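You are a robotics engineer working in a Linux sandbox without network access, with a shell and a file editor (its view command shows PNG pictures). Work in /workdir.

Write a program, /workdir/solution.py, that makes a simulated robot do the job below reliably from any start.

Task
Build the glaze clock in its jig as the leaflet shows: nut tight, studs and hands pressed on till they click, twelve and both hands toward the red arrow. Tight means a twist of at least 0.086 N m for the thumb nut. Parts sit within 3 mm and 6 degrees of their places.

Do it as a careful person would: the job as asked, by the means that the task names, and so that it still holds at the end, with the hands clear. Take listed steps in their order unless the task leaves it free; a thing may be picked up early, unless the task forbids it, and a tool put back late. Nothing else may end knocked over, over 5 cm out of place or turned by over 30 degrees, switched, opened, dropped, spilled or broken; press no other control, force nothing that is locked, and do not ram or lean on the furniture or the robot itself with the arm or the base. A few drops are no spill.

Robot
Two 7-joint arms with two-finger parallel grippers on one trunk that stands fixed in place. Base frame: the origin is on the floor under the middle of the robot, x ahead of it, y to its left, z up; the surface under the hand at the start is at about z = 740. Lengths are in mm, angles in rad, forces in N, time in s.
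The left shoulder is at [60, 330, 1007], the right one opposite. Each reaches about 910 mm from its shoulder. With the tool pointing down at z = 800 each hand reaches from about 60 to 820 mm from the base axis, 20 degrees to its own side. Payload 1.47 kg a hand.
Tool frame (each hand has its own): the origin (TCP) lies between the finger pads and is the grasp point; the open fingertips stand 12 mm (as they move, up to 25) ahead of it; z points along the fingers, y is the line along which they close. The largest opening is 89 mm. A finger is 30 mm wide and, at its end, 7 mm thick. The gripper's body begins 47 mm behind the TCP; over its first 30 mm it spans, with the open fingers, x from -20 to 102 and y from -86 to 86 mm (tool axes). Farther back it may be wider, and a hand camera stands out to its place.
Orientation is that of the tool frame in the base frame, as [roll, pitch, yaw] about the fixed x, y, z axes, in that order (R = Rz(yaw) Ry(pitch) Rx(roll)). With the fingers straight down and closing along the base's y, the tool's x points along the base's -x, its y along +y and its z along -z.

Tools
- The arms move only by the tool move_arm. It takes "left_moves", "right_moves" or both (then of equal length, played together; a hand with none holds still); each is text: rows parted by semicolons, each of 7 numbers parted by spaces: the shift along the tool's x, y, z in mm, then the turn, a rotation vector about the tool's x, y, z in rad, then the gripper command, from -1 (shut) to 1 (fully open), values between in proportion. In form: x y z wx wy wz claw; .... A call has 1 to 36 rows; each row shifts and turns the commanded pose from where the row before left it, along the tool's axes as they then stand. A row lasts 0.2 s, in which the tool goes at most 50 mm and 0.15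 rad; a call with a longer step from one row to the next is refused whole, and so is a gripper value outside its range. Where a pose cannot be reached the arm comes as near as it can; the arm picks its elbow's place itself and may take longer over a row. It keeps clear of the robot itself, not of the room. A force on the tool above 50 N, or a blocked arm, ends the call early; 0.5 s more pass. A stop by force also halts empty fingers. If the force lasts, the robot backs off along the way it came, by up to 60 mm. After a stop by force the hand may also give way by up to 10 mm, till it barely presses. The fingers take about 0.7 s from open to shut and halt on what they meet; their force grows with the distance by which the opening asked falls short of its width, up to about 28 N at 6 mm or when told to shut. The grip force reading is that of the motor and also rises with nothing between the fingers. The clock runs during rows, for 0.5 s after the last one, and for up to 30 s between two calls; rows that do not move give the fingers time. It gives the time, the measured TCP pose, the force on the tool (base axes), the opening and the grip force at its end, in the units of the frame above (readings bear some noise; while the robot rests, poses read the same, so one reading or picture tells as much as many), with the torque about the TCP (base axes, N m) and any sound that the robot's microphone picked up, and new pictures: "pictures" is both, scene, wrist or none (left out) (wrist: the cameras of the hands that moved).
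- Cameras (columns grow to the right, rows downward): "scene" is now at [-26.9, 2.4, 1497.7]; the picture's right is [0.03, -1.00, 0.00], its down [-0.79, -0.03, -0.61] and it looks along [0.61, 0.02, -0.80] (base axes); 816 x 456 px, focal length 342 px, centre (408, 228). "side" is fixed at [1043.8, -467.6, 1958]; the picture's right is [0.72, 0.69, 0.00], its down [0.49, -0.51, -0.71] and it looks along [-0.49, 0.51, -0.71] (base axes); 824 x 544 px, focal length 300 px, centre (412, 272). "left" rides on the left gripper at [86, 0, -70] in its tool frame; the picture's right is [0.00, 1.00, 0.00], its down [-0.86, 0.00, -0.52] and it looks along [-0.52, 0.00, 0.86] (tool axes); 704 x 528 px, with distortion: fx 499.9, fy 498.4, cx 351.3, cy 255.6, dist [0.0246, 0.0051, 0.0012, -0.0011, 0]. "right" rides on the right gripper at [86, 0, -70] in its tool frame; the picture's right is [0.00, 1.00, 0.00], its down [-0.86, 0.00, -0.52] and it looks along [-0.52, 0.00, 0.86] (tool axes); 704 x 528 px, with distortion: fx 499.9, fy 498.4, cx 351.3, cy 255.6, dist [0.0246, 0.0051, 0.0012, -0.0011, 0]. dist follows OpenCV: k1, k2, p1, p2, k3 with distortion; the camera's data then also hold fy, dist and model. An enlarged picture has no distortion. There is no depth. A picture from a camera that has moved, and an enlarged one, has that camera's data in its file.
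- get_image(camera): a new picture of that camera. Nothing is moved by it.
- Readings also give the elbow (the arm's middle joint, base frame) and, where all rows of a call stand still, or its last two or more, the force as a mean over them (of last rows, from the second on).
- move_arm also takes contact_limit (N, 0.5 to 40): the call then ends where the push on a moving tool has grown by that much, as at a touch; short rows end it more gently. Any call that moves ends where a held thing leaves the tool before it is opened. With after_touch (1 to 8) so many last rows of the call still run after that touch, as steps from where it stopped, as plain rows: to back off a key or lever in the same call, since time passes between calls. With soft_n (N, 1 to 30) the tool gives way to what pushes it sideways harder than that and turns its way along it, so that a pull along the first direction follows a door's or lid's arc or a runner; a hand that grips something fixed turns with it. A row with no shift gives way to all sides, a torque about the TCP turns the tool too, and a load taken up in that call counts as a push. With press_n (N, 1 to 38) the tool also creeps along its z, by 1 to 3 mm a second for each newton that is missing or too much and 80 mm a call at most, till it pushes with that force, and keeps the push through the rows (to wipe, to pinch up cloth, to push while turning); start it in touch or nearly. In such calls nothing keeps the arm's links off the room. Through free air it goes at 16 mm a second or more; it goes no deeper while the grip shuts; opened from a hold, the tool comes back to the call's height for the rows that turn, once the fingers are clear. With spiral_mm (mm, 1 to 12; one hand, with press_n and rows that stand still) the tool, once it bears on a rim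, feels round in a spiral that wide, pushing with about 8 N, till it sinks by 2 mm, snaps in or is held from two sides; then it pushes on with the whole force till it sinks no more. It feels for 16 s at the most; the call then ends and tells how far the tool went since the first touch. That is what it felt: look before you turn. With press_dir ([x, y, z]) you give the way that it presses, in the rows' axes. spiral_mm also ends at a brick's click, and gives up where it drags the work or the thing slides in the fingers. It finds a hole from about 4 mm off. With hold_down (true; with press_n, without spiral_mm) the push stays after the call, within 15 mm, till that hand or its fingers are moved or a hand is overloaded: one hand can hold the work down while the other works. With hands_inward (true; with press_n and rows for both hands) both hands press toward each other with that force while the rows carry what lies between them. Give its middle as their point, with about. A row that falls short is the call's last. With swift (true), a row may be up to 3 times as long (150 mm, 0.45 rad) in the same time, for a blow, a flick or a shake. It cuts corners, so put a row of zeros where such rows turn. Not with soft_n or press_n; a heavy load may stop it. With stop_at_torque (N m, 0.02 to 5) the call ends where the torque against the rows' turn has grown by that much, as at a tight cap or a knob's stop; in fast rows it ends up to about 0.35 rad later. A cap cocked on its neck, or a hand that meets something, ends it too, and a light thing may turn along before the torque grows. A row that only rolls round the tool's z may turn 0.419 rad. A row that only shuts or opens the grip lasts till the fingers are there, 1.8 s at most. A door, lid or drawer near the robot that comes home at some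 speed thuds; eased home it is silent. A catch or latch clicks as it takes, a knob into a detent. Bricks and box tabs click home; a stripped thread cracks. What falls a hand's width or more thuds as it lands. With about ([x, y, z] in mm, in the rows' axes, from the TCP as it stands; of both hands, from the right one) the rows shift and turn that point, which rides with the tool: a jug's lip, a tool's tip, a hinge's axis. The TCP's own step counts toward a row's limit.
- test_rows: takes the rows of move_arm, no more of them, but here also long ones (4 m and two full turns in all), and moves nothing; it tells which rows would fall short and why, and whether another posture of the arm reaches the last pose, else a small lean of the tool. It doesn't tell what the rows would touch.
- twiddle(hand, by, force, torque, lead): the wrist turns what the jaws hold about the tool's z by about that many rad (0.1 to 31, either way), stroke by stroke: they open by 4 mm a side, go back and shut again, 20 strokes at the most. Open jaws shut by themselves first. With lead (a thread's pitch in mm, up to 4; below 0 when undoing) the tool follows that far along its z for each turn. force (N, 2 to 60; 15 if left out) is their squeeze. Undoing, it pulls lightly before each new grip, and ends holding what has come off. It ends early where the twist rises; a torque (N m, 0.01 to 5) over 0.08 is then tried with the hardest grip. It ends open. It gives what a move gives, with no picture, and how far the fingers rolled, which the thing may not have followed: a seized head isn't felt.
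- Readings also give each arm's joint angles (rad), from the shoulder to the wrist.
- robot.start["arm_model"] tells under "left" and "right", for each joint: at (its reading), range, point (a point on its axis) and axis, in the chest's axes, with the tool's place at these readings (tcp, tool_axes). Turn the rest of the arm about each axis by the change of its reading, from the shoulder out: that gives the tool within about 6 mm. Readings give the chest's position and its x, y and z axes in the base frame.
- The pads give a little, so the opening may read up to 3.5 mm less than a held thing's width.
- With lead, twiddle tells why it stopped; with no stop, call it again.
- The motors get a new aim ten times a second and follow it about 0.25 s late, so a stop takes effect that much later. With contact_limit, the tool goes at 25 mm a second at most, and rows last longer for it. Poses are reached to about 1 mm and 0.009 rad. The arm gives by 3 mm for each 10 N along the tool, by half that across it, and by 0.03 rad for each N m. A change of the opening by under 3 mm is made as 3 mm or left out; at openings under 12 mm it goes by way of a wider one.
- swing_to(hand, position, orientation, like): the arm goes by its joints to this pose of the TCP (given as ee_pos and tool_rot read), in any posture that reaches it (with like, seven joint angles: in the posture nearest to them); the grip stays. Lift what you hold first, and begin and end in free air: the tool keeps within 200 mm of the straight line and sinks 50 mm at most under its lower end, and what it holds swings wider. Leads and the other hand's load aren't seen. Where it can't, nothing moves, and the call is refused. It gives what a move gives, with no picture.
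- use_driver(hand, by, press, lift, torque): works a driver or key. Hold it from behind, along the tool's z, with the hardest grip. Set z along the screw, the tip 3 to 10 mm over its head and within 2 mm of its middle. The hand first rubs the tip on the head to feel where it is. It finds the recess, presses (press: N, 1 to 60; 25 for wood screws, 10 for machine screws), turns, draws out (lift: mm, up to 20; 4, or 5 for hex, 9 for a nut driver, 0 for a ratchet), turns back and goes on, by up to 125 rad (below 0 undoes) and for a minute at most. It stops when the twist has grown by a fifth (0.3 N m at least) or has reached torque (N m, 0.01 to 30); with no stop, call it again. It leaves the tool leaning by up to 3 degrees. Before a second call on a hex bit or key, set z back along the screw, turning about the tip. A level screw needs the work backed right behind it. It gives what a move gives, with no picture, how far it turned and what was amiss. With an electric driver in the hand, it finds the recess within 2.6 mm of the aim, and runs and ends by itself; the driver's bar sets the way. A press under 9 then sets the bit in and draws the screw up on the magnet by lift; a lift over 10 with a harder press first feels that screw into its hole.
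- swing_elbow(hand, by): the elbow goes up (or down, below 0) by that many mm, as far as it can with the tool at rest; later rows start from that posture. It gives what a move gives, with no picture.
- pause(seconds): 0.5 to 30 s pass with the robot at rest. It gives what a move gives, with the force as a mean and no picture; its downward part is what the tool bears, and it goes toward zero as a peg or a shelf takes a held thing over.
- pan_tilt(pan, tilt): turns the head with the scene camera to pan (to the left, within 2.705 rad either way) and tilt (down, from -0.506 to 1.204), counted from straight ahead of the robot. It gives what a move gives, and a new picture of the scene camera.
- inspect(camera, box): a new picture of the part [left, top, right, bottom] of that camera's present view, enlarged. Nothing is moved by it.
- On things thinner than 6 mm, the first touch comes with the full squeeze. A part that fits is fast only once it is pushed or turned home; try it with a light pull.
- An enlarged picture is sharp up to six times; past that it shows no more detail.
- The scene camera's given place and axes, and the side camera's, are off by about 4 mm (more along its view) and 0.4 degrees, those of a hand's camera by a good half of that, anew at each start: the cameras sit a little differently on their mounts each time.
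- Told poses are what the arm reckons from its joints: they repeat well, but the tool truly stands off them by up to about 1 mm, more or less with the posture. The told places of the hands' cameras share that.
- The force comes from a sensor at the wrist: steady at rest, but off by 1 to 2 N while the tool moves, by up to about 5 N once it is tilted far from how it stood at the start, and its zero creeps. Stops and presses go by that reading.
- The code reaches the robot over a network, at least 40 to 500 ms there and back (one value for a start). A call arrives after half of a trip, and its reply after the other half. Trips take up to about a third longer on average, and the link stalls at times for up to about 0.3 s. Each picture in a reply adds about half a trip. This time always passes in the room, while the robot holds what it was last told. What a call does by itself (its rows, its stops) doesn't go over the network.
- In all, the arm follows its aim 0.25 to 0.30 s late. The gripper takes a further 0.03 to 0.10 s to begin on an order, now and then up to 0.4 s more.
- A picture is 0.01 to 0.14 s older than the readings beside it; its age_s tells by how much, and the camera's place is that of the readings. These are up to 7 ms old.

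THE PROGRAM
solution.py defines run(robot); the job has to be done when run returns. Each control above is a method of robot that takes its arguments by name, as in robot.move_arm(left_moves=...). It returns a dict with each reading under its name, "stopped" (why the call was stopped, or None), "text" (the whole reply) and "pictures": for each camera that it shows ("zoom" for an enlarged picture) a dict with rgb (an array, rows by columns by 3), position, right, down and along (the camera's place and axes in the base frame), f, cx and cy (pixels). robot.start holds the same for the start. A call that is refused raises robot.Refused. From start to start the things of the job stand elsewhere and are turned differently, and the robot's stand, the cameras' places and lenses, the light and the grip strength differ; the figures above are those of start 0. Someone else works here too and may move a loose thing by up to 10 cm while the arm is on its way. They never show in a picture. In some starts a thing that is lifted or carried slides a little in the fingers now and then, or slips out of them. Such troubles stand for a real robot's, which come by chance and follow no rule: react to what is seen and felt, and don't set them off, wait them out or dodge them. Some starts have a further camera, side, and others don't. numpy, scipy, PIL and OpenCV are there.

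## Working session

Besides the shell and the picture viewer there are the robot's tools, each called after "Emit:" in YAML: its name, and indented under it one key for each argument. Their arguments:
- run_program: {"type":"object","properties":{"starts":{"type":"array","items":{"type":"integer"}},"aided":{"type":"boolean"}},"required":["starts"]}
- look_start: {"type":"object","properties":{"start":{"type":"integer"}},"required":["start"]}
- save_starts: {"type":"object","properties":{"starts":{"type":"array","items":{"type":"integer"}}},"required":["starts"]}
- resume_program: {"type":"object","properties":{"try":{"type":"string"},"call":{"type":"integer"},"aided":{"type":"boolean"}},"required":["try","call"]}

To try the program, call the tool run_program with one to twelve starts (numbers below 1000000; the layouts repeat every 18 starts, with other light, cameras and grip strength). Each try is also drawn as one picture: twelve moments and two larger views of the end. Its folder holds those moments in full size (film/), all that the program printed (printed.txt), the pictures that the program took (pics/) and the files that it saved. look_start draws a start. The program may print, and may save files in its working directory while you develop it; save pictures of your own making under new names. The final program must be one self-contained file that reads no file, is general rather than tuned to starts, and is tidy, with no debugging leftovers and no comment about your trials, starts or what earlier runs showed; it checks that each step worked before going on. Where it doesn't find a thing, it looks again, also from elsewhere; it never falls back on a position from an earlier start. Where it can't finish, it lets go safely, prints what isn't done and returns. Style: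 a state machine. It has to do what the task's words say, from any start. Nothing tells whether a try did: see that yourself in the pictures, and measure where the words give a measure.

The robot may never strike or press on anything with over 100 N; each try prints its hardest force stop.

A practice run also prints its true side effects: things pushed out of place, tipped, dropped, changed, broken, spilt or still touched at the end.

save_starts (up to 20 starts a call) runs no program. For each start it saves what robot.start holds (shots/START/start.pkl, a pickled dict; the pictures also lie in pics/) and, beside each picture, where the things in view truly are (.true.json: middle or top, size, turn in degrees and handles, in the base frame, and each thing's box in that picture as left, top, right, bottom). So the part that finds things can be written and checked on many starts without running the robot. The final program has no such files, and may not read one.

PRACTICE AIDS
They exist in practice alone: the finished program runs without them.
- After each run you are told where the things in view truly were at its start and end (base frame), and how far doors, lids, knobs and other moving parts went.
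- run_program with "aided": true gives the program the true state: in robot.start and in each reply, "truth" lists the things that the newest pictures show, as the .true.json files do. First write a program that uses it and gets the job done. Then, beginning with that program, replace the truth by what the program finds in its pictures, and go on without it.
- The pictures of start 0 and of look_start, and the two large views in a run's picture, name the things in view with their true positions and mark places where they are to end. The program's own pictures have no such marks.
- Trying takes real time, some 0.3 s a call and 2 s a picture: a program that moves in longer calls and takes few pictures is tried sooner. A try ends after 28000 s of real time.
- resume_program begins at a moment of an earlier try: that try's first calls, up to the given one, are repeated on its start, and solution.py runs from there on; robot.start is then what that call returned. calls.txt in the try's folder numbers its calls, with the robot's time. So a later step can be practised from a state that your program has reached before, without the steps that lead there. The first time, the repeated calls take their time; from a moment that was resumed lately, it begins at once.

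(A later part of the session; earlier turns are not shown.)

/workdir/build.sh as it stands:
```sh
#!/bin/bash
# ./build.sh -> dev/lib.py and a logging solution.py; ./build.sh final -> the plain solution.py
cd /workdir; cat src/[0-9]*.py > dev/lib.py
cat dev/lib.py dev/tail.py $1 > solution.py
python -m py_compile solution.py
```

```bash
cd /workdir && cat src/50_bench.py src/60_arm.py
```

```text
# --------------------------------------------------------------------------
# What lies where on the bench
# --------------------------------------------------------------------------

WORK_LOW, WORK_HIGH = np.array([-250.0, -545.0]), np.array([230.0, 545.0])   # from the jig


@dataclass
class Solid:
    """A prism with rounded corners along the z of its frame; a cylinder is one, too."""
    frame: np.ndarray
    half_x: float
    half_y: float
    corner: float
    low: float
    high: float

    def distance(self, points):
        local = apply(inverse(self.frame), points)
        x = np.abs(local[..., 0]) - self.half_x + self.corner
        y = np.abs(local[..., 1]) - self.half_y + self.corner
        across = (np.hypot(np.maximum(x, 0), np.maximum(y, 0))
                  + np.minimum(np.maximum(x, y), 0) - self.corner)
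        along = np.maximum(local[..., 2] - self.high, self.low - local[..., 2])
        return (np.hypot(np.maximum(across, 0), np.maximum(along, 0))
                + np.minimum(np.maximum(across, along), 0))

    def hull(self, margin=0.0):
        return apply(self.frame, block_points(self.half_x + margin, self.half_y + margin,
                                              self.low, self.high, self.corner + margin))


def cylinder(frame, radius, low, high):
    return Solid(frame, radius, radius, radius, low, high)


def solids_of(thing, frame):
    """A thing is a Board, a Fitting, "movement", "face", or the colour of a stud."""
    if isinstance(thing, Board):
        solids = [Solid(frame, thing.half_x, thing.half_y, 4, -thing.thickness, 0)]
        if thing is JIG:
            solids.append(Solid(frame, 57, 57, 7, 0, 15))
        if thing is TRAY:
            solids += [cylinder(on_tray(part, frame), 6, -POST_HEIGHT, 0) for part in FITTINGS]
        return solids
    if isinstance(thing, Fitting):
        solids = [cylinder(frame, thing.radius, 0, thing.height)]
        if thing.blade:
            half = thing.blade[-1][0] / 2
            solids.append(Solid(frame @ pose(half * X), half, 4, 4, 1, BLADE_HEIGHT + 0.5))
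        return solids
    if thing == "movement":
        return [Solid(frame, CASE_HALF, CASE_HALF, 6, 0, CASE_HEIGHT),
                Solid(frame @ pose(37 * X), 9, 10, 0, 0, 3),
                cylinder(frame, BUSH_RADIUS, 0, PIN_TOP)]
    if thing == "face":
        return [cylinder(frame, RIM_OUTSIDE, -DIAL_THICKNESS, RIM_TOP)]
    return [cylinder(frame, STUD_RADIUS, 0, STUD_TOP - 1),
            cylinder(frame, PEG_RADIUS, -PEG_LENGTH, 0)]


class Leaflets:
    """The tall cards behind the work, by the ground that they cover or hide."""

    def __init__(self, plan, taken):
        free = cv2.morphologyEx(np.uint8((plan.layer("table") > 0.5) | taken), cv2.MORPH_OPEN,
                                np.ones((5, 5), np.uint8))
        _, labels, stats, _ = cv2.connectedComponentsWithStats(free)
        table = labels == 1 + stats[1:, cv2.CC_STAT_AREA].argmax()
        beyond = np.cumsum(table[::-1], axis=0)[::-1] == 0
        beyond[:len(beyond) // 2] = False
        beyond = cv2.morphologyEx(np.uint8(beyond), cv2.MORPH_OPEN, np.ones((1, 19), np.uint8))
        self.plan = plan
        self.depth = plan.cell * (cv2.distanceTransform(beyond, cv2.DIST_L2, 5)
                                  - cv2.distanceTransform(1 - beyond, cv2.DIST_L2, 5))

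    def distance(self, points):
        """They lean, so something high may come a little way over their feet."""
        lean = np.clip((points[..., 2] - TABLE_Z) / 2.3, 0, 30)
        outside = np.maximum(points[..., 0] - self.plan.points[-1, 0, 0], 0)
        return lean - self.depth[self.plan.index(points)] - outside


def scene_tiles(view, low, high, columns, rows):
    """Boxes of the scene picture that together show this part of the table."""
    boxes = []
    for x0, x1 in zip(*[np.linspace(low[0], high[0], rows + 1)[i:] for i in (0, 1)]):
        corners = view.project([(x, y, TABLE_Z + up) for x in (x0, x1) for y in (low[1], high[1])
                                for up in (0, 20)])
        (left, top), (right, bottom) = np.clip([corners.min(0), corners.max(0)], 0, view.size)
        edges = np.linspace(left, right, columns + 1)
        for first, last in zip(edges, edges[1:]):
            width = max(last - first + 6, (bottom - top + 4) * view.size[0] / view.size[1])
            half = np.minimum(width * view.size / view.size[0], view.size) / 2
            middle = np.clip([(first + last) / 2, (top + bottom) / 2], half, view.size - half)
            boxes.append([int(value) for value in (*(middle - half), *(middle + half))])
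    return boxes


def find_board(plan, board, yaws, allowed=True):
    frame, score = plan.match(board.template(), yaws, 4, allowed)
    frame = pose(plan.views[0].slide(place(frame), TABLE_Z + board.thickness), frame[:3, :3])
    fit = fit_outline(plan.views, frame, board.outline, FLAT * [8, 8, 0, 0, 0, .12], [10, 6, 3, 2],
                      tolerance=1.0)
    return fit.frame if score > 0.6 else None


def find_studs(plan, hours, allowed, possible):
    """Gives each of these hours the spot that suits its colour best, and no spot to two."""
    possible = possible & (plan.disc_mean(plan.layer("table"), 24) > 0.12)
    scores = {hour: stud_spots(plan, HOURS[hour], allowed) * possible for hour in hours}
    peaks = [peak for score in scores.values() for peak in plan.peaks(score, 4, 14)]
    spots = []
    for point, _ in sorted(peaks, key=lambda peak: -peak[1]):
        if all(flat_distance(point, spot) > 11 for spot in spots):
            spots.append(point)
    near = np.ones((5, 5), np.uint8)
    merit = np.array([cv2.dilate(score, near)[plan.index(spots)] for score in scores.values()])
    rows, columns = linear_sum_assignment(-np.log(np.maximum(merit, 0) + 0.05))
    return {hours[row]: (spots[column], merit[row, column]) for row, column in zip(rows, columns)}


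class Bench:
    """The last known frame of every thing, and the room that they leave."""

    def __init__(self):
        self.frames = {}
        self.leaflets = None

    def __getitem__(self, thing):
        return self.frames[thing]

    def __setitem__(self, thing, frame):
        self.frames[thing] = frame

    def clearance(self, points, without=()):
        """The distance of each point from the nearest thing, the table itself aside."""
        room = np.full(points.shape[:-1], 60.0)
        flat = points.reshape(-1, 3)
        low, high = flat.min(0), flat.max(0)
        for thing, frame in self.frames.items():
            if thing in without:
                continue
            for solid in solids_of(thing, frame):
                outside = np.maximum(np.maximum(low - place(frame), place(frame) - high), 0)
                if np.linalg.norm(outside) < math.hypot(solid.half_x, solid.half_y) + 80:
                    room = np.minimum(room, solid.distance(points))
        return room if self.leaflets is None else np.minimum(room, self.leaflets.distance(points))

    def cover(self, plan, things, margin=1.0):
        """The cells of a plan that these things stand on or hide."""
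        taken = np.zeros(plan.seen.shape, bool)
        for thing in things:
            for solid in solids_of(thing, self[thing]) if thing in self.frames else ():
                taken |= plan.covered(solid.hull(margin))
        return taken


# --------------------------------------------------------------------------
# One arm
# --------------------------------------------------------------------------

ROWS_IN_A_CALL = 36
FAST, CAREFUL, FEELING = 46.0, 20.0, 3.0          # mm in a row
SHUT = 0.0


class Setback(Exception):
    """A step did not work out; it may work when it is tried again."""


class Chain:
    """The arm's joints, to know what it reaches with its elbow up."""

    def __init__(self, start, side):
        model, chest = start["arm_model"][side], np.array(start["chest axes"]).T
        self.angles, self.limits = np.array(model["at"]), np.array(model["range"])
        self.points = np.array(model["point"]) @ chest.T + start["chest position"]
        self.axes = unit(np.array(model["axis"]) @ chest.T)
        self.tool = pose(chest @ model["tcp"] + start["chest position"],
                         Rotation.from_matrix(chest @ np.array(model["tool_axes"]).T).as_matrix())
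        self.shoulder = self.points[0]

    def forward(self, angles):
        frame, points, axes = np.eye(4), [], []
        for point, axis, change in zip(self.points, self.axes, angles - self.angles):
            points.append(apply(frame, point))
            axes.append(frame[:3, :3] @ axis)
            rotation = turn(axis * change)
            frame = frame @ pose(point - rotation @ point, rotation)
        return frame @ self.tool, np.array(points), np.array(axes)

    def solve(self, target):
        """The joint angles for a pose of the tool, or None."""
        wrist = place(target) - 200 * target[:3, 2] - self.shoulder
        if np.linalg.norm(wrist) > 800:
            return None
        angles = np.array([np.sign(self.axes[0, 2]) * heading(wrist), 0.4, 0, 1.7, 0, 1.3, 0])
        tool, _, axes = self.forward(angles)
        left = tool[:3, :3].T @ target[:3, :3]
        angles[6] = (math.atan2(left[1, 0] - left[0, 1], left[0, 0] + left[1, 1])
                     * np.sign(axes[6] @ tool[:3, 2]))
        free = [0, 1, 3, 4, 5, 6]
        for _ in range(40):
            tool, points, axes = self.forward(angles)
            error = np.r_[(place(target) - place(tool)) / 300,
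                          turn_vector(target[:3, :3] @ tool[:3, :3].T)]
            if np.abs(error).max() < 3e-4:
                angles[6] = wrap(angles[6])
                within = (angles > self.limits[:, 0] + 0.12) & (angles < self.limits[:, 1] - 0.12)
                return angles if within.all() else None
            rates = np.r_[np.cross(axes, place(tool) - points).T / 300, axes.T][:, free]
            step = rates.T @ np.linalg.solve(rates @ rates.T + 3e-4 * np.eye(6), error)
            angles[free] += step * min(1, 0.5 / np.abs(step).max())
        return None


class Arm:
    """Moves one hand, and keeps track of the pose and the opening last asked of it."""

    def __init__(self, robot, readings, side):
        self.robot, self.readings, self.side = robot, readings, side
        self.sign = 1 if side == "left" else -1
        self.chain = Chain(robot.start, side)
        self.aim, self.opening = self.tool, self.width
        self.told_mount = inverse(self.tool) @ told_camera(robot.start["pictures"][side])
        self.mount, self.mount_share, self.gain = self.told_mount, 0.0, None

    @property
    def tool(self):
        return pose(self.readings[self.side + "_ee_pos"],
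                    Rotation.from_euler("xyz", self.readings[self.side + "_tool_rot"]).as_matrix())

    @property
    def width(self):
        return float(self.readings[self.side + "_width"])

    def call(self, control, **arguments):
        try:
            reply = getattr(self.robot, control)(**arguments)
        except self.robot.Refused as refusal:
            raise Setback(f"{control} was refused: {refusal}") from refusal
        self.readings.update(reply)
        return reply

    def reaches(self, target, spare=8.0):
        outward = toward(heading(place(target) - self.chain.shoulder))
        return self.chain.solve(shifted(target, spare * outward)) is not None

    def facing(self, point):
        """The yaw of the tool there that leaves the wrist in the middle of its range."""
        return heading(point - self.chain.shoulder)

    def posture(self, frame):
        """A tool's lean from straight down, and its roll away from the middle of the range."""
        lean = turn_onto(-Z, frame[:3, 2])
        return turn_vector(lean), wrap(heading(lean.T @ frame[:3, 0]) - self.facing(place(frame)))

    def between(self, first, last, step):
        """Poses on the straight way from first to last, one a row; the wrist never winds over."""
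        (lean, roll), (end_lean, end_roll) = self.posture(first), self.posture(last)
        near = np.linalg.norm(turn_vector(first[:3, :3].T @ last[:3, :3])) < 0.5
        if near:
            end_roll = roll + wrap(end_roll - roll)
        swing = wrap(self.facing(place(last)) - self.facing(place(first)))
        turning = np.linalg.norm(end_lean - lean) + abs(end_roll - roll + swing)
        count = math.ceil(max(np.linalg.norm(place(last) - place(first)) / step,
                              turning / (0.14 * min(1.0, step / CAREFUL)), 1e-3))
        yaw = self.facing(place(first)) + roll
        return [pose(place(first) + part * (place(last) - place(first)),
                     turn(lean + part * (end_lean - lean))
                     @ pointing_down(yaw + part * (end_roll - roll + swing)))
                for part in np.arange(1, count + 1) / count]

    def play(self, poses, **options):
        """Runs one row for each pose; gives the reply."""
        for first in range(0, len(poses), ROWS_IN_A_CALL):
            rows = []
            for target in poses[first:first + ROWS_IN_A_CALL]:
                step, self.aim = inverse(self.aim) @ target, target
                numbers = (*place(step), *turn_vector(step[:3, :3]), self.opening / 44.5 - 1)
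                rows.append(" ".join(f"{number:.5f}" for number in numbers))
            reply = self.call("move_arm", **{self.side + "_moves": "; ".join(rows)}, **options)
            if reply["stopped"] or "press_n" in options:
                self.aim = self.tool
                break
        return reply

    def move(self, *targets, step=FAST, opening=None):
        """Goes through free air by these poses."""
        if opening is not None:
            self.opening = opening
        poses = [self.aim]
        for target in targets:
            poses += self.between(poses[-1], target, step)
        reply = self.play(poses[1:])
        for _ in range(3):
            if reply["stopped"]:
                raise Setback(f"the {self.side} arm was {reply['stopped']}")
            miss = inverse(self.aim) @ self.tool
            turned = turn_vector(miss[:3, :3])
            if np.linalg.norm(place(miss)) < 1.6 and np.linalg.norm(turned) < 0.015:
                self.aim = self.aim @ pose(0.4 * place(miss), turn(0.4 * turned))
                return
            reply = self.play([self.aim])
            self.aim = self.tool
            if not reply["stopped"]:
                reply = self.play(self.between(self.aim, targets[-1], CAREFUL))
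        self.aim = self.tool
        raise Setback(f"the {self.side} arm fell short of its goal")

    def swing(self, target):
        """Goes by the joints, into the posture with the elbow up."""
        angles = self.chain.solve(target)
        orientation = Rotation.from_matrix(target[:3, :3]).as_euler("xyz")
        self.call("swing_to", hand=self.side, position=place(target).tolist(),
                  orientation=orientation.tolist(), like=angles.tolist())
        self.aim = target

    def feel_to(self, target, force=5.0):
        """Goes slowly to a pose, or till it touches; tells how far from the pose it ended."""
        self.play(self.between(self.aim, target, FEELING), contact_limit=force)
        return float(np.linalg.norm(place(self.tool) - place(target)))

    def grip(self, opening):
        self.opening = opening
        self.play([self.aim])
        return self.width

    def holds(self, thickness):
        return max(thickness - 4.5, 1.0) < self.width < thickness + 2.5

    def press(self, force, rows=3, spiral=None):
        """Pushes straight down; gives the reply."""
        options = {"press_n": force, "press_dir": (self.aim[:3, :3].T @ -Z).round(4).tolist()}
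        if spiral:
            options["spiral_mm"] = spiral
        return self.play([self.aim] * rows, **options)

    def calibrate(self, picture):
        """Learns the camera's true place and its white balance, if the picture shows them."""
        mount, share = find_mount(picture)
        if share > max(self.mount_share, 0.4):
            self.mount, self.mount_share = mount, share
        gain = table_gain(picture)
        if gain is not None:
            self.gain = gain

    def view(self, calibrating=False):
        """A new picture of the hand's camera."""
        picture = self.call("get_image", camera=self.side)["pictures"][self.side]
        if calibrating:
            self.calibrate(picture)
        tool = told_camera(picture) @ inverse(self.told_mount)
        view = View(picture, tool @ self.mount, 1 / 255 if self.gain is None else self.gain)
        for side in (-1, 1):
            view.hide(apply(tool, finger_corners(self.width, side)))
        return view
```

```bash
cd /workdir && cat src/70_crew.py src/80_job.py
```

```text
# --------------------------------------------------------------------------
# Both arms at the bench: getting about, and looking
# --------------------------------------------------------------------------

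class Crew:
    """The two arms and the head, with what they know of the bench."""

    def __init__(self, robot):
        readings = dict(robot.start)
        self.arms = [Arm(robot, readings, side) for side in ("left", "right")]
        self.bench = Bench()
        self.scene_correction = np.eye(4)

    def other(self, arm):
        return self.arms[1 - self.arms.index(arm)]

    def nearest_first(self, point):
        return sorted(self.arms, key=lambda arm: flat_distance(point, arm.chain.shoulder))

    @staticmethod
    def parking(arm, height=960.0):
        spot = np.array([300.0, arm.sign * 420.0, height])
        return pose(spot, pointing_down(arm.facing(spot)))

    def route(self, arm, target, load=None, without=()):
        """The lowest way to a pose on which the hand and its load keep clear of things."""
        points = hand_points(arm.opening, fine=False)
        if load is not None:
            points = np.concatenate([points, load])
        best = None
        for back in (0, 50, 110):
            for height in np.arange(790.0, 920.0, 16):
                ends = [pose((end[0, 3] - back, end[1, 3], max(end[2, 3], height)), end[:3, :3])
                        for end in (arm.aim, target)]
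                swept = np.array([apply(step, points)
                                  for step in [ends[0]] + arm.between(*ends, CAREFUL)])
                room = min(self.bench.clearance(swept, without).min(),
                           swept[..., 2].min() - TABLE_Z)
                if best is None or room > best[0] + 1:
                    best = room, [shifted(ends[0], back * X), *ends, shifted(ends[1], back * X)]
                if room > 12:
                    break
            if best[0] > 12:
                break
        stops = []
        for stop in best[1] + [target]:
            if not np.allclose(stop, stops[-1] if stops else arm.aim, atol=1e-3):
                stops.append(stop)
        return stops or [target]

    def step_aside(self, arm):
        if flat_distance(place(arm.aim), place(self.parking(arm))) > 20:
            arm.move(*self.route(arm, self.parking(arm)))

    def travel(self, arm, target, load=None, without=(), step=FAST, opening=None, alone=True):
        if alone:
            self.step_aside(self.other(arm))
        arm.move(*self.route(arm, target, load, without), step=step, opening=opening)

    def lookouts(self, arm, point, distance, rolls):
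        """Tool poses from which the camera looks down on a point, the best first."""
        points = hand_points(FULL_OPENING, fine=False)
        for pitch in (0.33, 0.15, 0.55, 0.0):
            for roll in rolls:
                rotation = pointing_down(arm.facing(point) + roll, pitch)
                sight = rotation @ NOMINAL_MOUNT[:3, :3] @ unit([0, -0.1, 1])
                target = pose(point - distance * sight - rotation @ place(NOMINAL_MOUNT), rotation)
                if self.bench.clearance(apply(target, points)).min() > 10 and arm.reaches(target):
                    yield target

    def look(self, arm, point, distance, rolls=(0, 0.6, -0.6, 1.3, -1.3), calibrating=False):
        target = next(self.lookouts(arm, point, distance, rolls), None)
        if target is None:
            raise Setback(f"the {arm.side} camera cannot be brought over {np.round(point)}")
        self.travel(arm, target, opening=FULL_OPENING)
        return arm.view(calibrating)

    def scene_view(self, box=None, gain=None):
        arm = self.arms[0]
        if box is None:
            picture = arm.call("get_image", camera="scene")["pictures"]["scene"]
        else:
            picture = arm.call("inspect", camera="scene", box=box)["pictures"]["zoom"]
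        view = View(picture, self.scene_correction @ told_camera(picture),
                    table_gain(picture) if gain is None else gain)
        for arm in self.arms:
            view.hide(apply(arm.tool, hand_points(arm.width, fine=False)))
        return view

    def clear_the_view(self):
        for arm in self.arms:
            self.travel(arm, self.parking(arm, 1140.0), alone=False)

    def work_area(self, jig):
        return jig[:2, 3] + WORK_LOW, jig[:2, 3] + WORK_HIGH

    def scene_close_ups(self, overview, jig):
        views = [self.scene_view(box) for box in scene_tiles(overview, *self.work_area(jig), 3, 2)]
        gain = np.median([view.gain for view in views if view.gain is not None], 0)
        for view in views:
            view.gain = gain
        return views


# --------------------------------------------------------------------------
# The job
# --------------------------------------------------------------------------

BOARDS = (JIG, RACK, TRAY)


def upright(frame):
    return flat_pose(place(frame), yaw_of(frame))


def lifted(frame, by):
    return shifted(frame, by * Z)


class Job:
    def __init__(self, robot):
        self.crew = Crew(robot)
        self.bench = self.crew.bench
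        self.robot = robot

    def prepare(self):
        for arm in self.crew.arms:
            arm.calibrate(self.robot.start["pictures"][arm.side])
        for arm in self.crew.arms:
            arm.swing(self.crew.parking(arm, 1140.0))
        return "survey"

    def survey(self):
        crew, bench = self.crew, self.bench
        overview = crew.scene_view()
        jig = find_board(Plan([overview], (200, -700), (1000, 700), TABLE_Z + 12, 5), JIG,
                         all_yaws(15))
        if jig is None:
            raise Setback("the jig is not in view")
        views = crew.scene_close_ups(overview, jig)
        area = crew.work_area(jig)
        plan = Plan(views, *area, TABLE_Z + 10, 4)
        for board in BOARDS:
            frame = find_board(plan, board, all_yaws(10), ~bench.cover(plan, BOARDS, 25))
            if frame is None:
                raise Setback("a board is not in view")
            bench[board] = frame
        self.map_leaflets(views)
        told = dict(bench.frames)
        for board in (TRAY, JIG):
            arm = crew.nearest_first(place(bench[board]))[0]
            view = crew.look(arm, place(bench[board]), 290 if board is JIG else 240, calibrating=True)
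            plan = Plan.around([view], place(bench[board]), 160, 2)
            frame, _ = plan.match(board.template(), [yaw_of(bench[board])], 3)
            fit = fit_outline([view], frame, jig_outline if board is JIG else board.outline,
                              [6, 6, 0, 0, 0, .03], [6, 3, 1.5, 0.8], tolerance=0.5)
            note("board", view, fit, jig_outline if board is JIG else board.outline)
            if fit.share < 0.4:
                raise Setback("a board could not be measured")
            bench[board] = fit.frame

        def both(eye):
            tray = inverse(bench[JIG]) @ bench[TRAY]
            points, directions = TRAY.outline(apply(inverse(tray), eye))
            return joined([JIG.outline(eye), (apply(tray, points), directions @ tray[:3, :3].T)])

        fit = fit_outline(views, told[JIG], both, [6, 6, 6, .007, .007, .007], [6, 4, 2, 1], 0.6)
        correction = bench[JIG] @ inverse(fit.frame)
        crew.scene_correction = correction @ crew.scene_correction
        for view in views:
            view.camera = correction @ view.camera
        bench[RACK] = fit_outline(views, upright(correction @ bench[RACK]), RACK.outline,
                                  [4, 4, 0, 0, 0, .03], [5, 2, 1]).frame
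        for fitting in FITTINGS:
            bench[fitting] = on_tray(fitting, bench[TRAY])
        self.take_stock(views)
        self.map_leaflets(views)
        self.placer = crew.nearest_first(place(bench[JIG]) + Y)[0]
        self.picker = crew.other(self.placer)
        return "movement"

    def map_leaflets(self, views):
        plan = Plan(views, *self.crew.work_area(self.bench[JIG]), TABLE_Z + 1, 2)
        self.bench.leaflets = Leaflets(plan, self.bench.cover(plan, (*BOARDS, "face")))

    def take_stock(self, views):
        bench, area = self.bench, self.crew.work_area(self.bench[JIG])
        plan = Plan(views, *area, TABLE_Z + DIAL_THICKNESS, 3)
        bench["face"], score = plan.match(FACE_TEMPLATE, all_yaws(6), 2.5, ~bench.cover(plan, BOARDS))
        plan = Plan(views, *area, TABLE_Z + CASE_HEIGHT - 2, 3)
        top, score2 = plan.match(CASE_TEMPLATE, all_yaws(10)[:9], 3,
                                ~bench.cover(plan, (*BOARDS, "face")) & (bench.leaflets.distance(plan.points) > 15))
        bench["movement"] = pose((*top[:2, 3], TABLE_Z), top[:3, :3])
        plan = Plan(views, *area, TABLE_Z + STUD_RADIUS, 1.5)
        room = bench.leaflets.distance(plan.points)
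        taken = bench.cover(plan, (*BOARDS, *FITTINGS, "face", "movement"))
        for hour, (spot, merit) in find_studs(plan, list(range(12)), ~taken & (room > -15), room > -3).items():
            bench[HOURS[hour]] = pose(spot - STUD_MIDDLE)
            note(f"stud {HOURS[hour]} {np.round(spot)} {merit:.2f}")
        note(f"face {score:.2f} case {score2:.2f}")

    def movement(self):
        crew, bench, arm = self.crew, self.bench, self.placer
        view = crew.look(arm, place(bench["movement"]) + 10 * Z, 220)
        found = find_movement(view, place(bench["movement"]), 110)
        if found is None:
            raise Setback("the movement is not where it was")
        bench["movement"] = found
        note("movement", view, found, movement_outline)
        seat = bench[JIG]
        grips = [pose((0, 0, CASE_HEIGHT + 3 + tip_ahead(8)), pointing_down(yaw))
                 for yaw in all_yaws(45)]
        grips.sort(key=lambda grip: abs(arm.posture(found @ grip)[1])
                   + 1.5 * abs(arm.posture(seat @ grip)[1]))
        grip = next(g for g in grips if arm.reaches(lifted(found @ g, 40)) and arm.reaches(lifted(seat @ g, 40)))
        crew.travel(arm, lifted(found @ grip, 38), opening=24)
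        arm.move(lifted(found @ grip, 8), step=CAREFUL)
        note(f"miss {arm.feel_to(found @ grip)}")
        arm.grip(SHUT)
        held = inverse(arm.tool) @ found
        load = apply(held, CASE_POINTS[::4])
        crew.travel(arm, lifted(seat, 22) @ inverse(held), load, ("movement",), step=CAREFUL)
        view = arm.view()
        fit = fit_outline([view], arm.tool @ held, movement_outline, [2, 2, 1, .03, .03, .08], [4, 2, 1, 0.5])
        note("held movement", view, fit, movement_outline)
        note(f"held change {np.round(place(inverse(held) @ inverse(arm.tool) @ fit.frame), 2)} {np.round(turn_vector((inverse(held) @ inverse(arm.tool) @ fit.frame)[:3,:3]), 3)}")
        held = inverse(arm.tool) @ fit.frame
        arm.move(lifted(seat, 12) @ inverse(held), step=CAREFUL)
        arm.feel_to(lifted(seat, -2) @ inverse(held))
        note(f"seat miss {np.round(place(inverse(seat) @ arm.tool @ held), 2)}")
        arm.grip(24)
        arm.move(lifted(arm.aim, 45))
        bench["movement"] = seat
        views = []
        for yaw in (0, -1.5):
            crew.travel(arm, pose(place(seat) + 125 * Z, pointing_down(yaw)), opening=FULL_OPENING)
            views.append(arm.view())
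        fit = fit_outline(views, seat, movement_outline, [2, 2, 3, 0, 0, .05], [4, 2, 1, 0.5])
        for view in views:
            note("seated movement", view, fit, movement_outline)
        note(f"seated {np.round(place(inverse(seat) @ fit.frame), 2)} {yaw_of(fit.frame):.3f}")
        bench["movement"] = fit.frame
        return "face"

    def face(self):
        crew, bench, arm = self.crew, self.bench, self.placer
        view = crew.look(arm, place(bench["face"]), 260)
        found = find_face(view, place(bench["face"]), 100)
        if found is None:
            raise Setback("the face is not where it was")
        bench["face"] = found
        note("face", view, found, face_outline)
        seat = flat_pose(place(bench["movement"]) + (CASE_HEIGHT + DIAL_THICKNESS) * Z, yaw_of(bench[JIG]))
        middle = (RIM_INSIDE + RIM_OUTSIDE) / 2
        grips = [pose(middle * toward(at) + (1.5 + tip_ahead(8)) * Z, pointing_down(at + side))
                 for at in all_yaws(15) for side in (math.pi / 2, -math.pi / 2)]
        grips.sort(key=lambda grip: abs(arm.posture(found @ grip)[1]) + abs(arm.posture(seat @ grip)[1]))
        points = hand_points(26)
        grip = next(g for g in grips
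                    if bench.clearance(apply(found @ g, points), ("face",)).min() > 5
                    and bench.clearance(apply(seat @ g, points), ("face",)).min() > 5
                    and arm.reaches(lifted(found @ g, 70)) and arm.reaches(lifted(seat @ g, 50)))
        crew.travel(arm, lifted(found @ grip, 22), opening=24)
        note(f"miss {arm.feel_to(found @ grip)}")
        arm.grip(SHUT)
        held = inverse(arm.tool) @ found
        arm.call("pause", seconds=0.5)
        arm.move(lifted(arm.aim, 15), step=5)
        arm.call("pause", seconds=0.5)
        view = arm.view()
        fit = fit_outline([view], arm.tool @ held, face_outline, [2, 2, 6, .08, .08, .03], [5, 3, 2, 1, 0.5])
        note("held face", view, fit, face_outline)
        note(f"held change {np.round(place(inverse(held) @ inverse(arm.tool) @ fit.frame), 2)} {np.round(turn_vector((inverse(held) @ inverse(arm.tool) @ fit.frame)[:3,:3]), 3)}")
        held = inverse(arm.tool) @ fit.frame
        load = apply(held, ring(RIM_OUTSIDE, 24, -DIAL_THICKNESS * Z))
        load = np.concatenate([load, apply(held, np.c_[grid(56, 56, 8), np.full(len(grid(56, 56, 8)), -DIAL_THICKNESS)])])
        crew.travel(arm, lifted(seat, PIN_TOP - CASE_HEIGHT + 5) @ inverse(held), load, ("face",), step=CAREFUL)
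        view = arm.view()
        fit = fit_outline([view], arm.tool @ held, face_outline, [2, 2, 4, .05, .05, .03], [4, 2, 1, 0.5])
        note("held face", view, fit, face_outline)
        note(f"held change {np.round(place(inverse(held) @ inverse(arm.tool) @ fit.frame), 2)} {np.round(turn_vector((inverse(held) @ inverse(arm.tool) @ fit.frame)[:3,:3]), 3)}")
        held = inverse(arm.tool) @ fit.frame
        arm.move(lifted(seat, PIN_TOP - CASE_HEIGHT + 3) @ inverse(held), step=CAREFUL)
        arm.feel_to(lifted(seat, -2) @ inverse(held), 3)
        miss = place(inverse(seat) @ arm.tool @ held)
        note(f"seat miss {np.round(miss, 2)}")
        if miss[2] > 3:
            arm.press(4, spiral=3)
            note(f"seat miss {np.round(place(inverse(seat) @ arm.tool @ held), 2)}")
            arm.feel_to(lifted(seat, -2) @ inverse(held), 3)
            note(f"seat miss {np.round(place(inverse(seat) @ arm.tool @ held), 2)}")
        arm.grip(22)
        arm.move(lifted(arm.aim, 40))
        bench["face"] = seat
        self.measure_face(arm)
        return "washer"

    def measure_face(self, arm):
        crew, bench = self.crew, self.bench
        view = crew.look(arm, place(bench["face"]), 190)
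        fit = fit_outline([view], bench["face"], face_outline, [2, 2, 4, .05, .05, .05], [5, 3, 2, 1, 0.5])
        note("seated face", view, fit, face_outline)
        note(f"face at {np.round(place(fit.frame), 2)} {np.round(turn_vector(fit.frame[:3,:3]), 3)} shaft {np.round(place(bench['movement']), 2)}")
        bench["face"] = upright(fit.frame)

    def fitting_grips(self, fitting, rest, seat):
        for pitch in (0, 0.1, 0.2, 0.3):
            for arm in (self.placer, self.picker):
                rotation = pointing_down(0, pitch)
                tip = np.array([-10.0 * (pitch > 0), 0, tip_ahead(2 * fitting.radius)])
                grip = pose(fitting.tips * Z - rotation @ tip, rotation)
                ends = []
                for frame in (rest, seat):
                    yaws = [yaw_of(frame)] if fitting.blade else [arm.facing(place(frame)) + roll for roll in (0, .4, -.4, .8, -.8, 1.2, -1.2)]
                    options = [flat_pose(place(frame), yaw) for yaw in yaws]
                    points = hand_points(2 * fitting.radius + 10)
                    ends.append(next((option for option in options
                                      if (frame is seat or self.bench.clearance(apply(option @ grip, points), (fitting,)).min() > 2)
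                                      and arm.reaches(lifted(option @ grip, 35)) and arm.reaches(option @ grip)), None))
                if all(end is not None for end in ends):
                    return arm, grip, ends[0], ends[1]
        raise Setback(f"no hand reaches both the {fitting.name} and the shaft")

    def carry_fitting(self, fitting, seat_height):
        crew, bench = self.crew, self.bench
        seat = flat_pose(place(bench["face"]) + seat_height * Z, yaw_of(bench[JIG]))
        arm, grip, rest, seat = self.fitting_grips(fitting, bench[fitting], seat)
        crew.travel(arm, lifted(rest @ grip, 30), opening=50)
        view = arm.view()
        fit = fit_outline([view], rest, fitting.outline, [3, 3, 0, 0, 0, .1 if fitting.blade else 0], [4, 2, 1, 0.5])
        note(fitting.name, view, fit, fitting.outline)
        note(f"{arm.side} moved by {np.round(place(fit.frame) - place(rest), 2)}")
        rest = fit.frame
        arm.move(lifted(rest @ grip, 12), opening=2 * fitting.radius + 10)
        note(f"miss {arm.feel_to(rest @ grip)}")
        arm.grip(SHUT)
        held = inverse(arm.tool) @ rest
        arm.move(lifted(arm.aim, 14), step=8)
        pin = bench["movement"][2, 3] + PIN_TOP
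        crew.travel(arm, lifted(seat, pin + 14 - seat[2, 3]) @ inverse(held), without=(fitting,))
        view = arm.view()
        fit = fit_outline([view], arm.tool @ held, fitting.outline, [1.5, .3, .5, 0, .03, .05 if fitting.blade else 0], [2, 1, 0.5, 0.3])
        note("held " + fitting.name, view, fit, fitting.outline)
        note(f"held change {np.round(place(inverse(held) @ inverse(arm.tool) @ fit.frame), 2)} {np.round(turn_vector((inverse(held) @ inverse(arm.tool) @ fit.frame)[:3,:3]), 3)}")
        held = inverse(arm.tool) @ fit.frame
        fit = fit_outline([view], bench["face"], face_outline, [2, 2, 2, 0, 0, .05], [3, 2, 1, 0.5])
        note("face from hover", view, fit, face_outline)
        note(f"face shift {np.round(place(fit.frame) - place(bench['face']), 2)}")
        seat = flat_pose(place(fit.frame) + seat_height * Z, yaw_of(seat))
        arm.move(lifted(seat, pin + 3 - seat[2, 3]) @ inverse(held), step=CAREFUL)
        arm.feel_to(lifted(seat, -1) @ inverse(held), 3)
        note(f"seat miss {np.round(place(inverse(seat) @ arm.tool @ held), 2)}")
        bench[fitting] = seat
        return arm, held, seat

    def washer(self):
        arm, held, seat = self.carry_fitting(WASHER, 0)
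        if place(inverse(seat) @ arm.tool @ held)[2] > 5:
            arm.press(4, spiral=2)
            note(f"seat miss {np.round(place(inverse(seat) @ arm.tool @ held), 2)}")
        arm.grip(34)
        arm.move(lifted(arm.aim, 40))
        note("after washer", arm.view(), seat, WASHER.outline)
        return "nut"

    def nut(self):
        arm, held, seat = self.carry_fitting(NUT, WASHER.height)
        arm.press(4)
        note(f"seat miss {np.round(place(inverse(seat) @ arm.tool @ held), 2)}")
        for _ in range(4):
            reply = arm.call("twiddle", hand=arm.side, by=25, force=15, torque=0.13, lead=1.0)
            arm.aim, arm.opening = arm.tool, arm.width
            note(f"seat miss {np.round(place(inverse(seat) @ arm.tool @ held), 2)}")
            note("after twiddle", arm.view(), seat, NUT.outline)
            if "twist" in reply["text"] or reply["stopped"]:
                break
        arm.move(lifted(arm.aim, 40))
        self.measure_face(self.placer)
        return "hour_hand"

    def press_hand(self, fitting, height):
        arm, held, seat = self.carry_fitting(fitting, height)
        for force in (8, 15, 25):
            reply = arm.press(force, rows=4)
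            note(f"seat miss {np.round(place(inverse(seat) @ arm.tool @ held), 2)}")
            if "click" in reply["text"]:
                break
        arm.grip(24)
        arm.move(lifted(arm.aim, 40))
        note("after hand", arm.view(), seat, fitting.outline)

    def hour_hand(self):
        self.press_hand(HOUR_HAND, 11)
        return "minute_hand"

    def minute_hand(self):
        self.press_hand(MINUTE_HAND, 20)
        self.measure_face(self.placer)
        return "end"


def run(robot):
    job = Job(robot)
    state = "prepare"
    while state != "end":
        note("== " + state)
        state = getattr(job, state)()
```

```bash
cd /workdir && ./build.sh && echo ok && ls runs
```

```text
ok
002_start0
003_start0
004_start19
004_start22
004_start24
004_start25
005_start18
005_start20
005_start21
005_start26
005_start27
005_start28
005_start29
005_start30
005_start31
005_start32
005_start33
005_start34
006_start18
006_start27
006_start33
```

Emit:
run_program:
  starts: [18,19]

```text
start 18: the program ran to its end; ended at 316 s after 126 calls; force stops 0; side effects: none; picture: runs/007_start18/film.png
truly, at the start (base frame, mm): clock movement middle [555.0, 107.0, 765.0], turned -121.0 degrees; clock face middle [586.0, 340.0, 750.0], turned 55.0 degrees; brass washer middle [530.0, -213.0, 759.0], turned -95.0 degrees; thumb nut middle [526.0, -259.0, 762.0], turned -95.0 degrees; hour stud middle [678.0, 97.0, 748.0], turned -52.0 degrees; hour stud middle [735.0, -367.0, 748.0], turned -39.0 degrees; hour stud middle [738.0, -327.0, 748.0], turned -161.0 degrees; hour stud middle [684.0, -369.0, 748.0], turned -144.0 degrees; hour stud middle [468.0, 98.0, 748.0], turned -19.0 degrees; hour stud middle [570.0, -415.0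, 748.0], turned 82.0 degrees; hour stud middle [648.0, -429.0, 748.0], turned -56.0 degrees; hour stud middle [546.0, -136.0, 748.0], turned -74.0 degrees; hour stud middle [493.0, -29.0, 748.0], turned 150.0 degrees; hour stud middle [405.0, -320.0, 748.0], turned 147.0 degrees; hour stud middle [771.0, -129.0, 748.0], turned 87.0 degrees; hour stud middle [524.0, -107.0, 748.0], turned 59.0 degrees
truly, at the end (base frame, mm): clock movement middle [625.0, 0.0, 777.0], turned -90.0 degrees; clock face middle [616.0, 0.0, 778.0], turned -91.0 degrees; brass washer middle [616.0, 0.0, 775.0], turned -146.0 degrees; thumb nut middle [616.0, 0.0, 780.0], turned -87.0 degrees; hour stud middle [678.0, 97.0, 748.0], turned -52.0 degrees; hour stud middle [735.0, -367.0, 748.0], turned -39.0 degrees; hour stud middle [738.0, -327.0, 748.0], turned -161.0 degrees; hour stud middle [684.0, -369.0, 748.0], turned -144.0 degrees; hour stud middle [468.0, 98.0, 748.0], turned -19.0 degrees; hour stud middle [570.0, -415.0, 748.0], turned 82.0 degrees; hour stud middle [648.0, -429.0, 748.0], turned -56.0 degrees; hour stud middle [546.0, -136.0, 748.0], turned -74.0 degrees; hour stud middle [493.0, -29.0, 748.0], turned 150.0 degrees; hour stud middle [405.0, -320.0, 748.0], turned 147.0 degrees; hour stud middle [771.0, -129.0, 748.0], turned 87.0 degrees; hour stud middle [524.0, -107.0, 748.0], turned 59.0 degrees

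start 19: the program ran to its end; ended at 357 s after 131 calls; force stops 0; side effects: none; picture: runs/007_start19/film.png
truly, at the start (base frame, mm): clock movement middle [508.0, 308.0, 765.0], turned -69.0 degrees; clock face middle [699.0, 441.0, 750.0], turned -73.0 degrees; brass washer middle [575.0, -73.0, 759.0], turned -92.0 degrees; thumb nut middle [573.0, -119.0, 762.0], turned -92.0 degrees; hour stud middle [592.0, -35.0, 748.0], turned -36.0 degrees; hour stud middle [721.0, -362.0, 748.0], turned -49.0 degrees; hour stud middle [640.0, -258.0, 748.0], turned 96.0 degrees; hour stud middle [675.0, 0.0, 748.0], turned 47.0 degrees; hour stud middle [522.0, -97.0, 748.0], turned -45.0 degrees; hour stud middle [792.0, 102.0, 748.0], turned 50.0 degrees; hour stud middle [512.0, 60.0, 748.0], turned -96.0 degrees; hour stud middle [623.0, 193.0, 751.0], turned -69.0 degrees; hour stud middle [814.0, 95.0, 748.0], turned -164.0 degrees; hour hand middle [584.0, -166.0, 762.0], turned -92.0 degrees; minute hand middle [590.0, -212.0, 764.0], turned -92.0 degrees
truly, at the end (base frame, mm): clock movement middle [674.0, 100.0, 777.0], turned -89.0 degrees; clock face middle [665.0, 100.0, 778.0], turned -90.0 degrees; brass washer middle [666.0, 100.0, 775.0], turned -75.0 degrees; thumb nut middle [665.0, 100.0, 780.0], turned -86.0 degrees; hour stud middle [592.0, -35.0, 748.0], turned -36.0 degrees; hour stud middle [811.0, -116.0, 748.0], turned 131.0 degrees; hour stud middle [721.0, -362.0, 748.0], turned -49.0 degrees; hour stud middle [640.0, -258.0, 748.0], turned 96.0 degrees; hour stud middle [675.0, 0.0, 748.0], turned 47.0 degrees; hour stud middle [522.0, -97.0, 748.0], turned -45.0 degrees; hour stud middle [692.0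, -300.0, 748.0], turned 14.0 degrees; hour stud middle [512.0, 60.0, 748.0], turned -96.0 degrees; hour stud middle [759.0, -295.0, 748.0], turned -82.0 degrees; hour stud middle [623.0, 193.0, 751.0], turned -69.0 degrees; hour hand middle [679.0, 99.0, 789.0], turned -90.0 degrees; minute hand middle [687.0, 99.0, 800.0], turned -90.0 degrees
```

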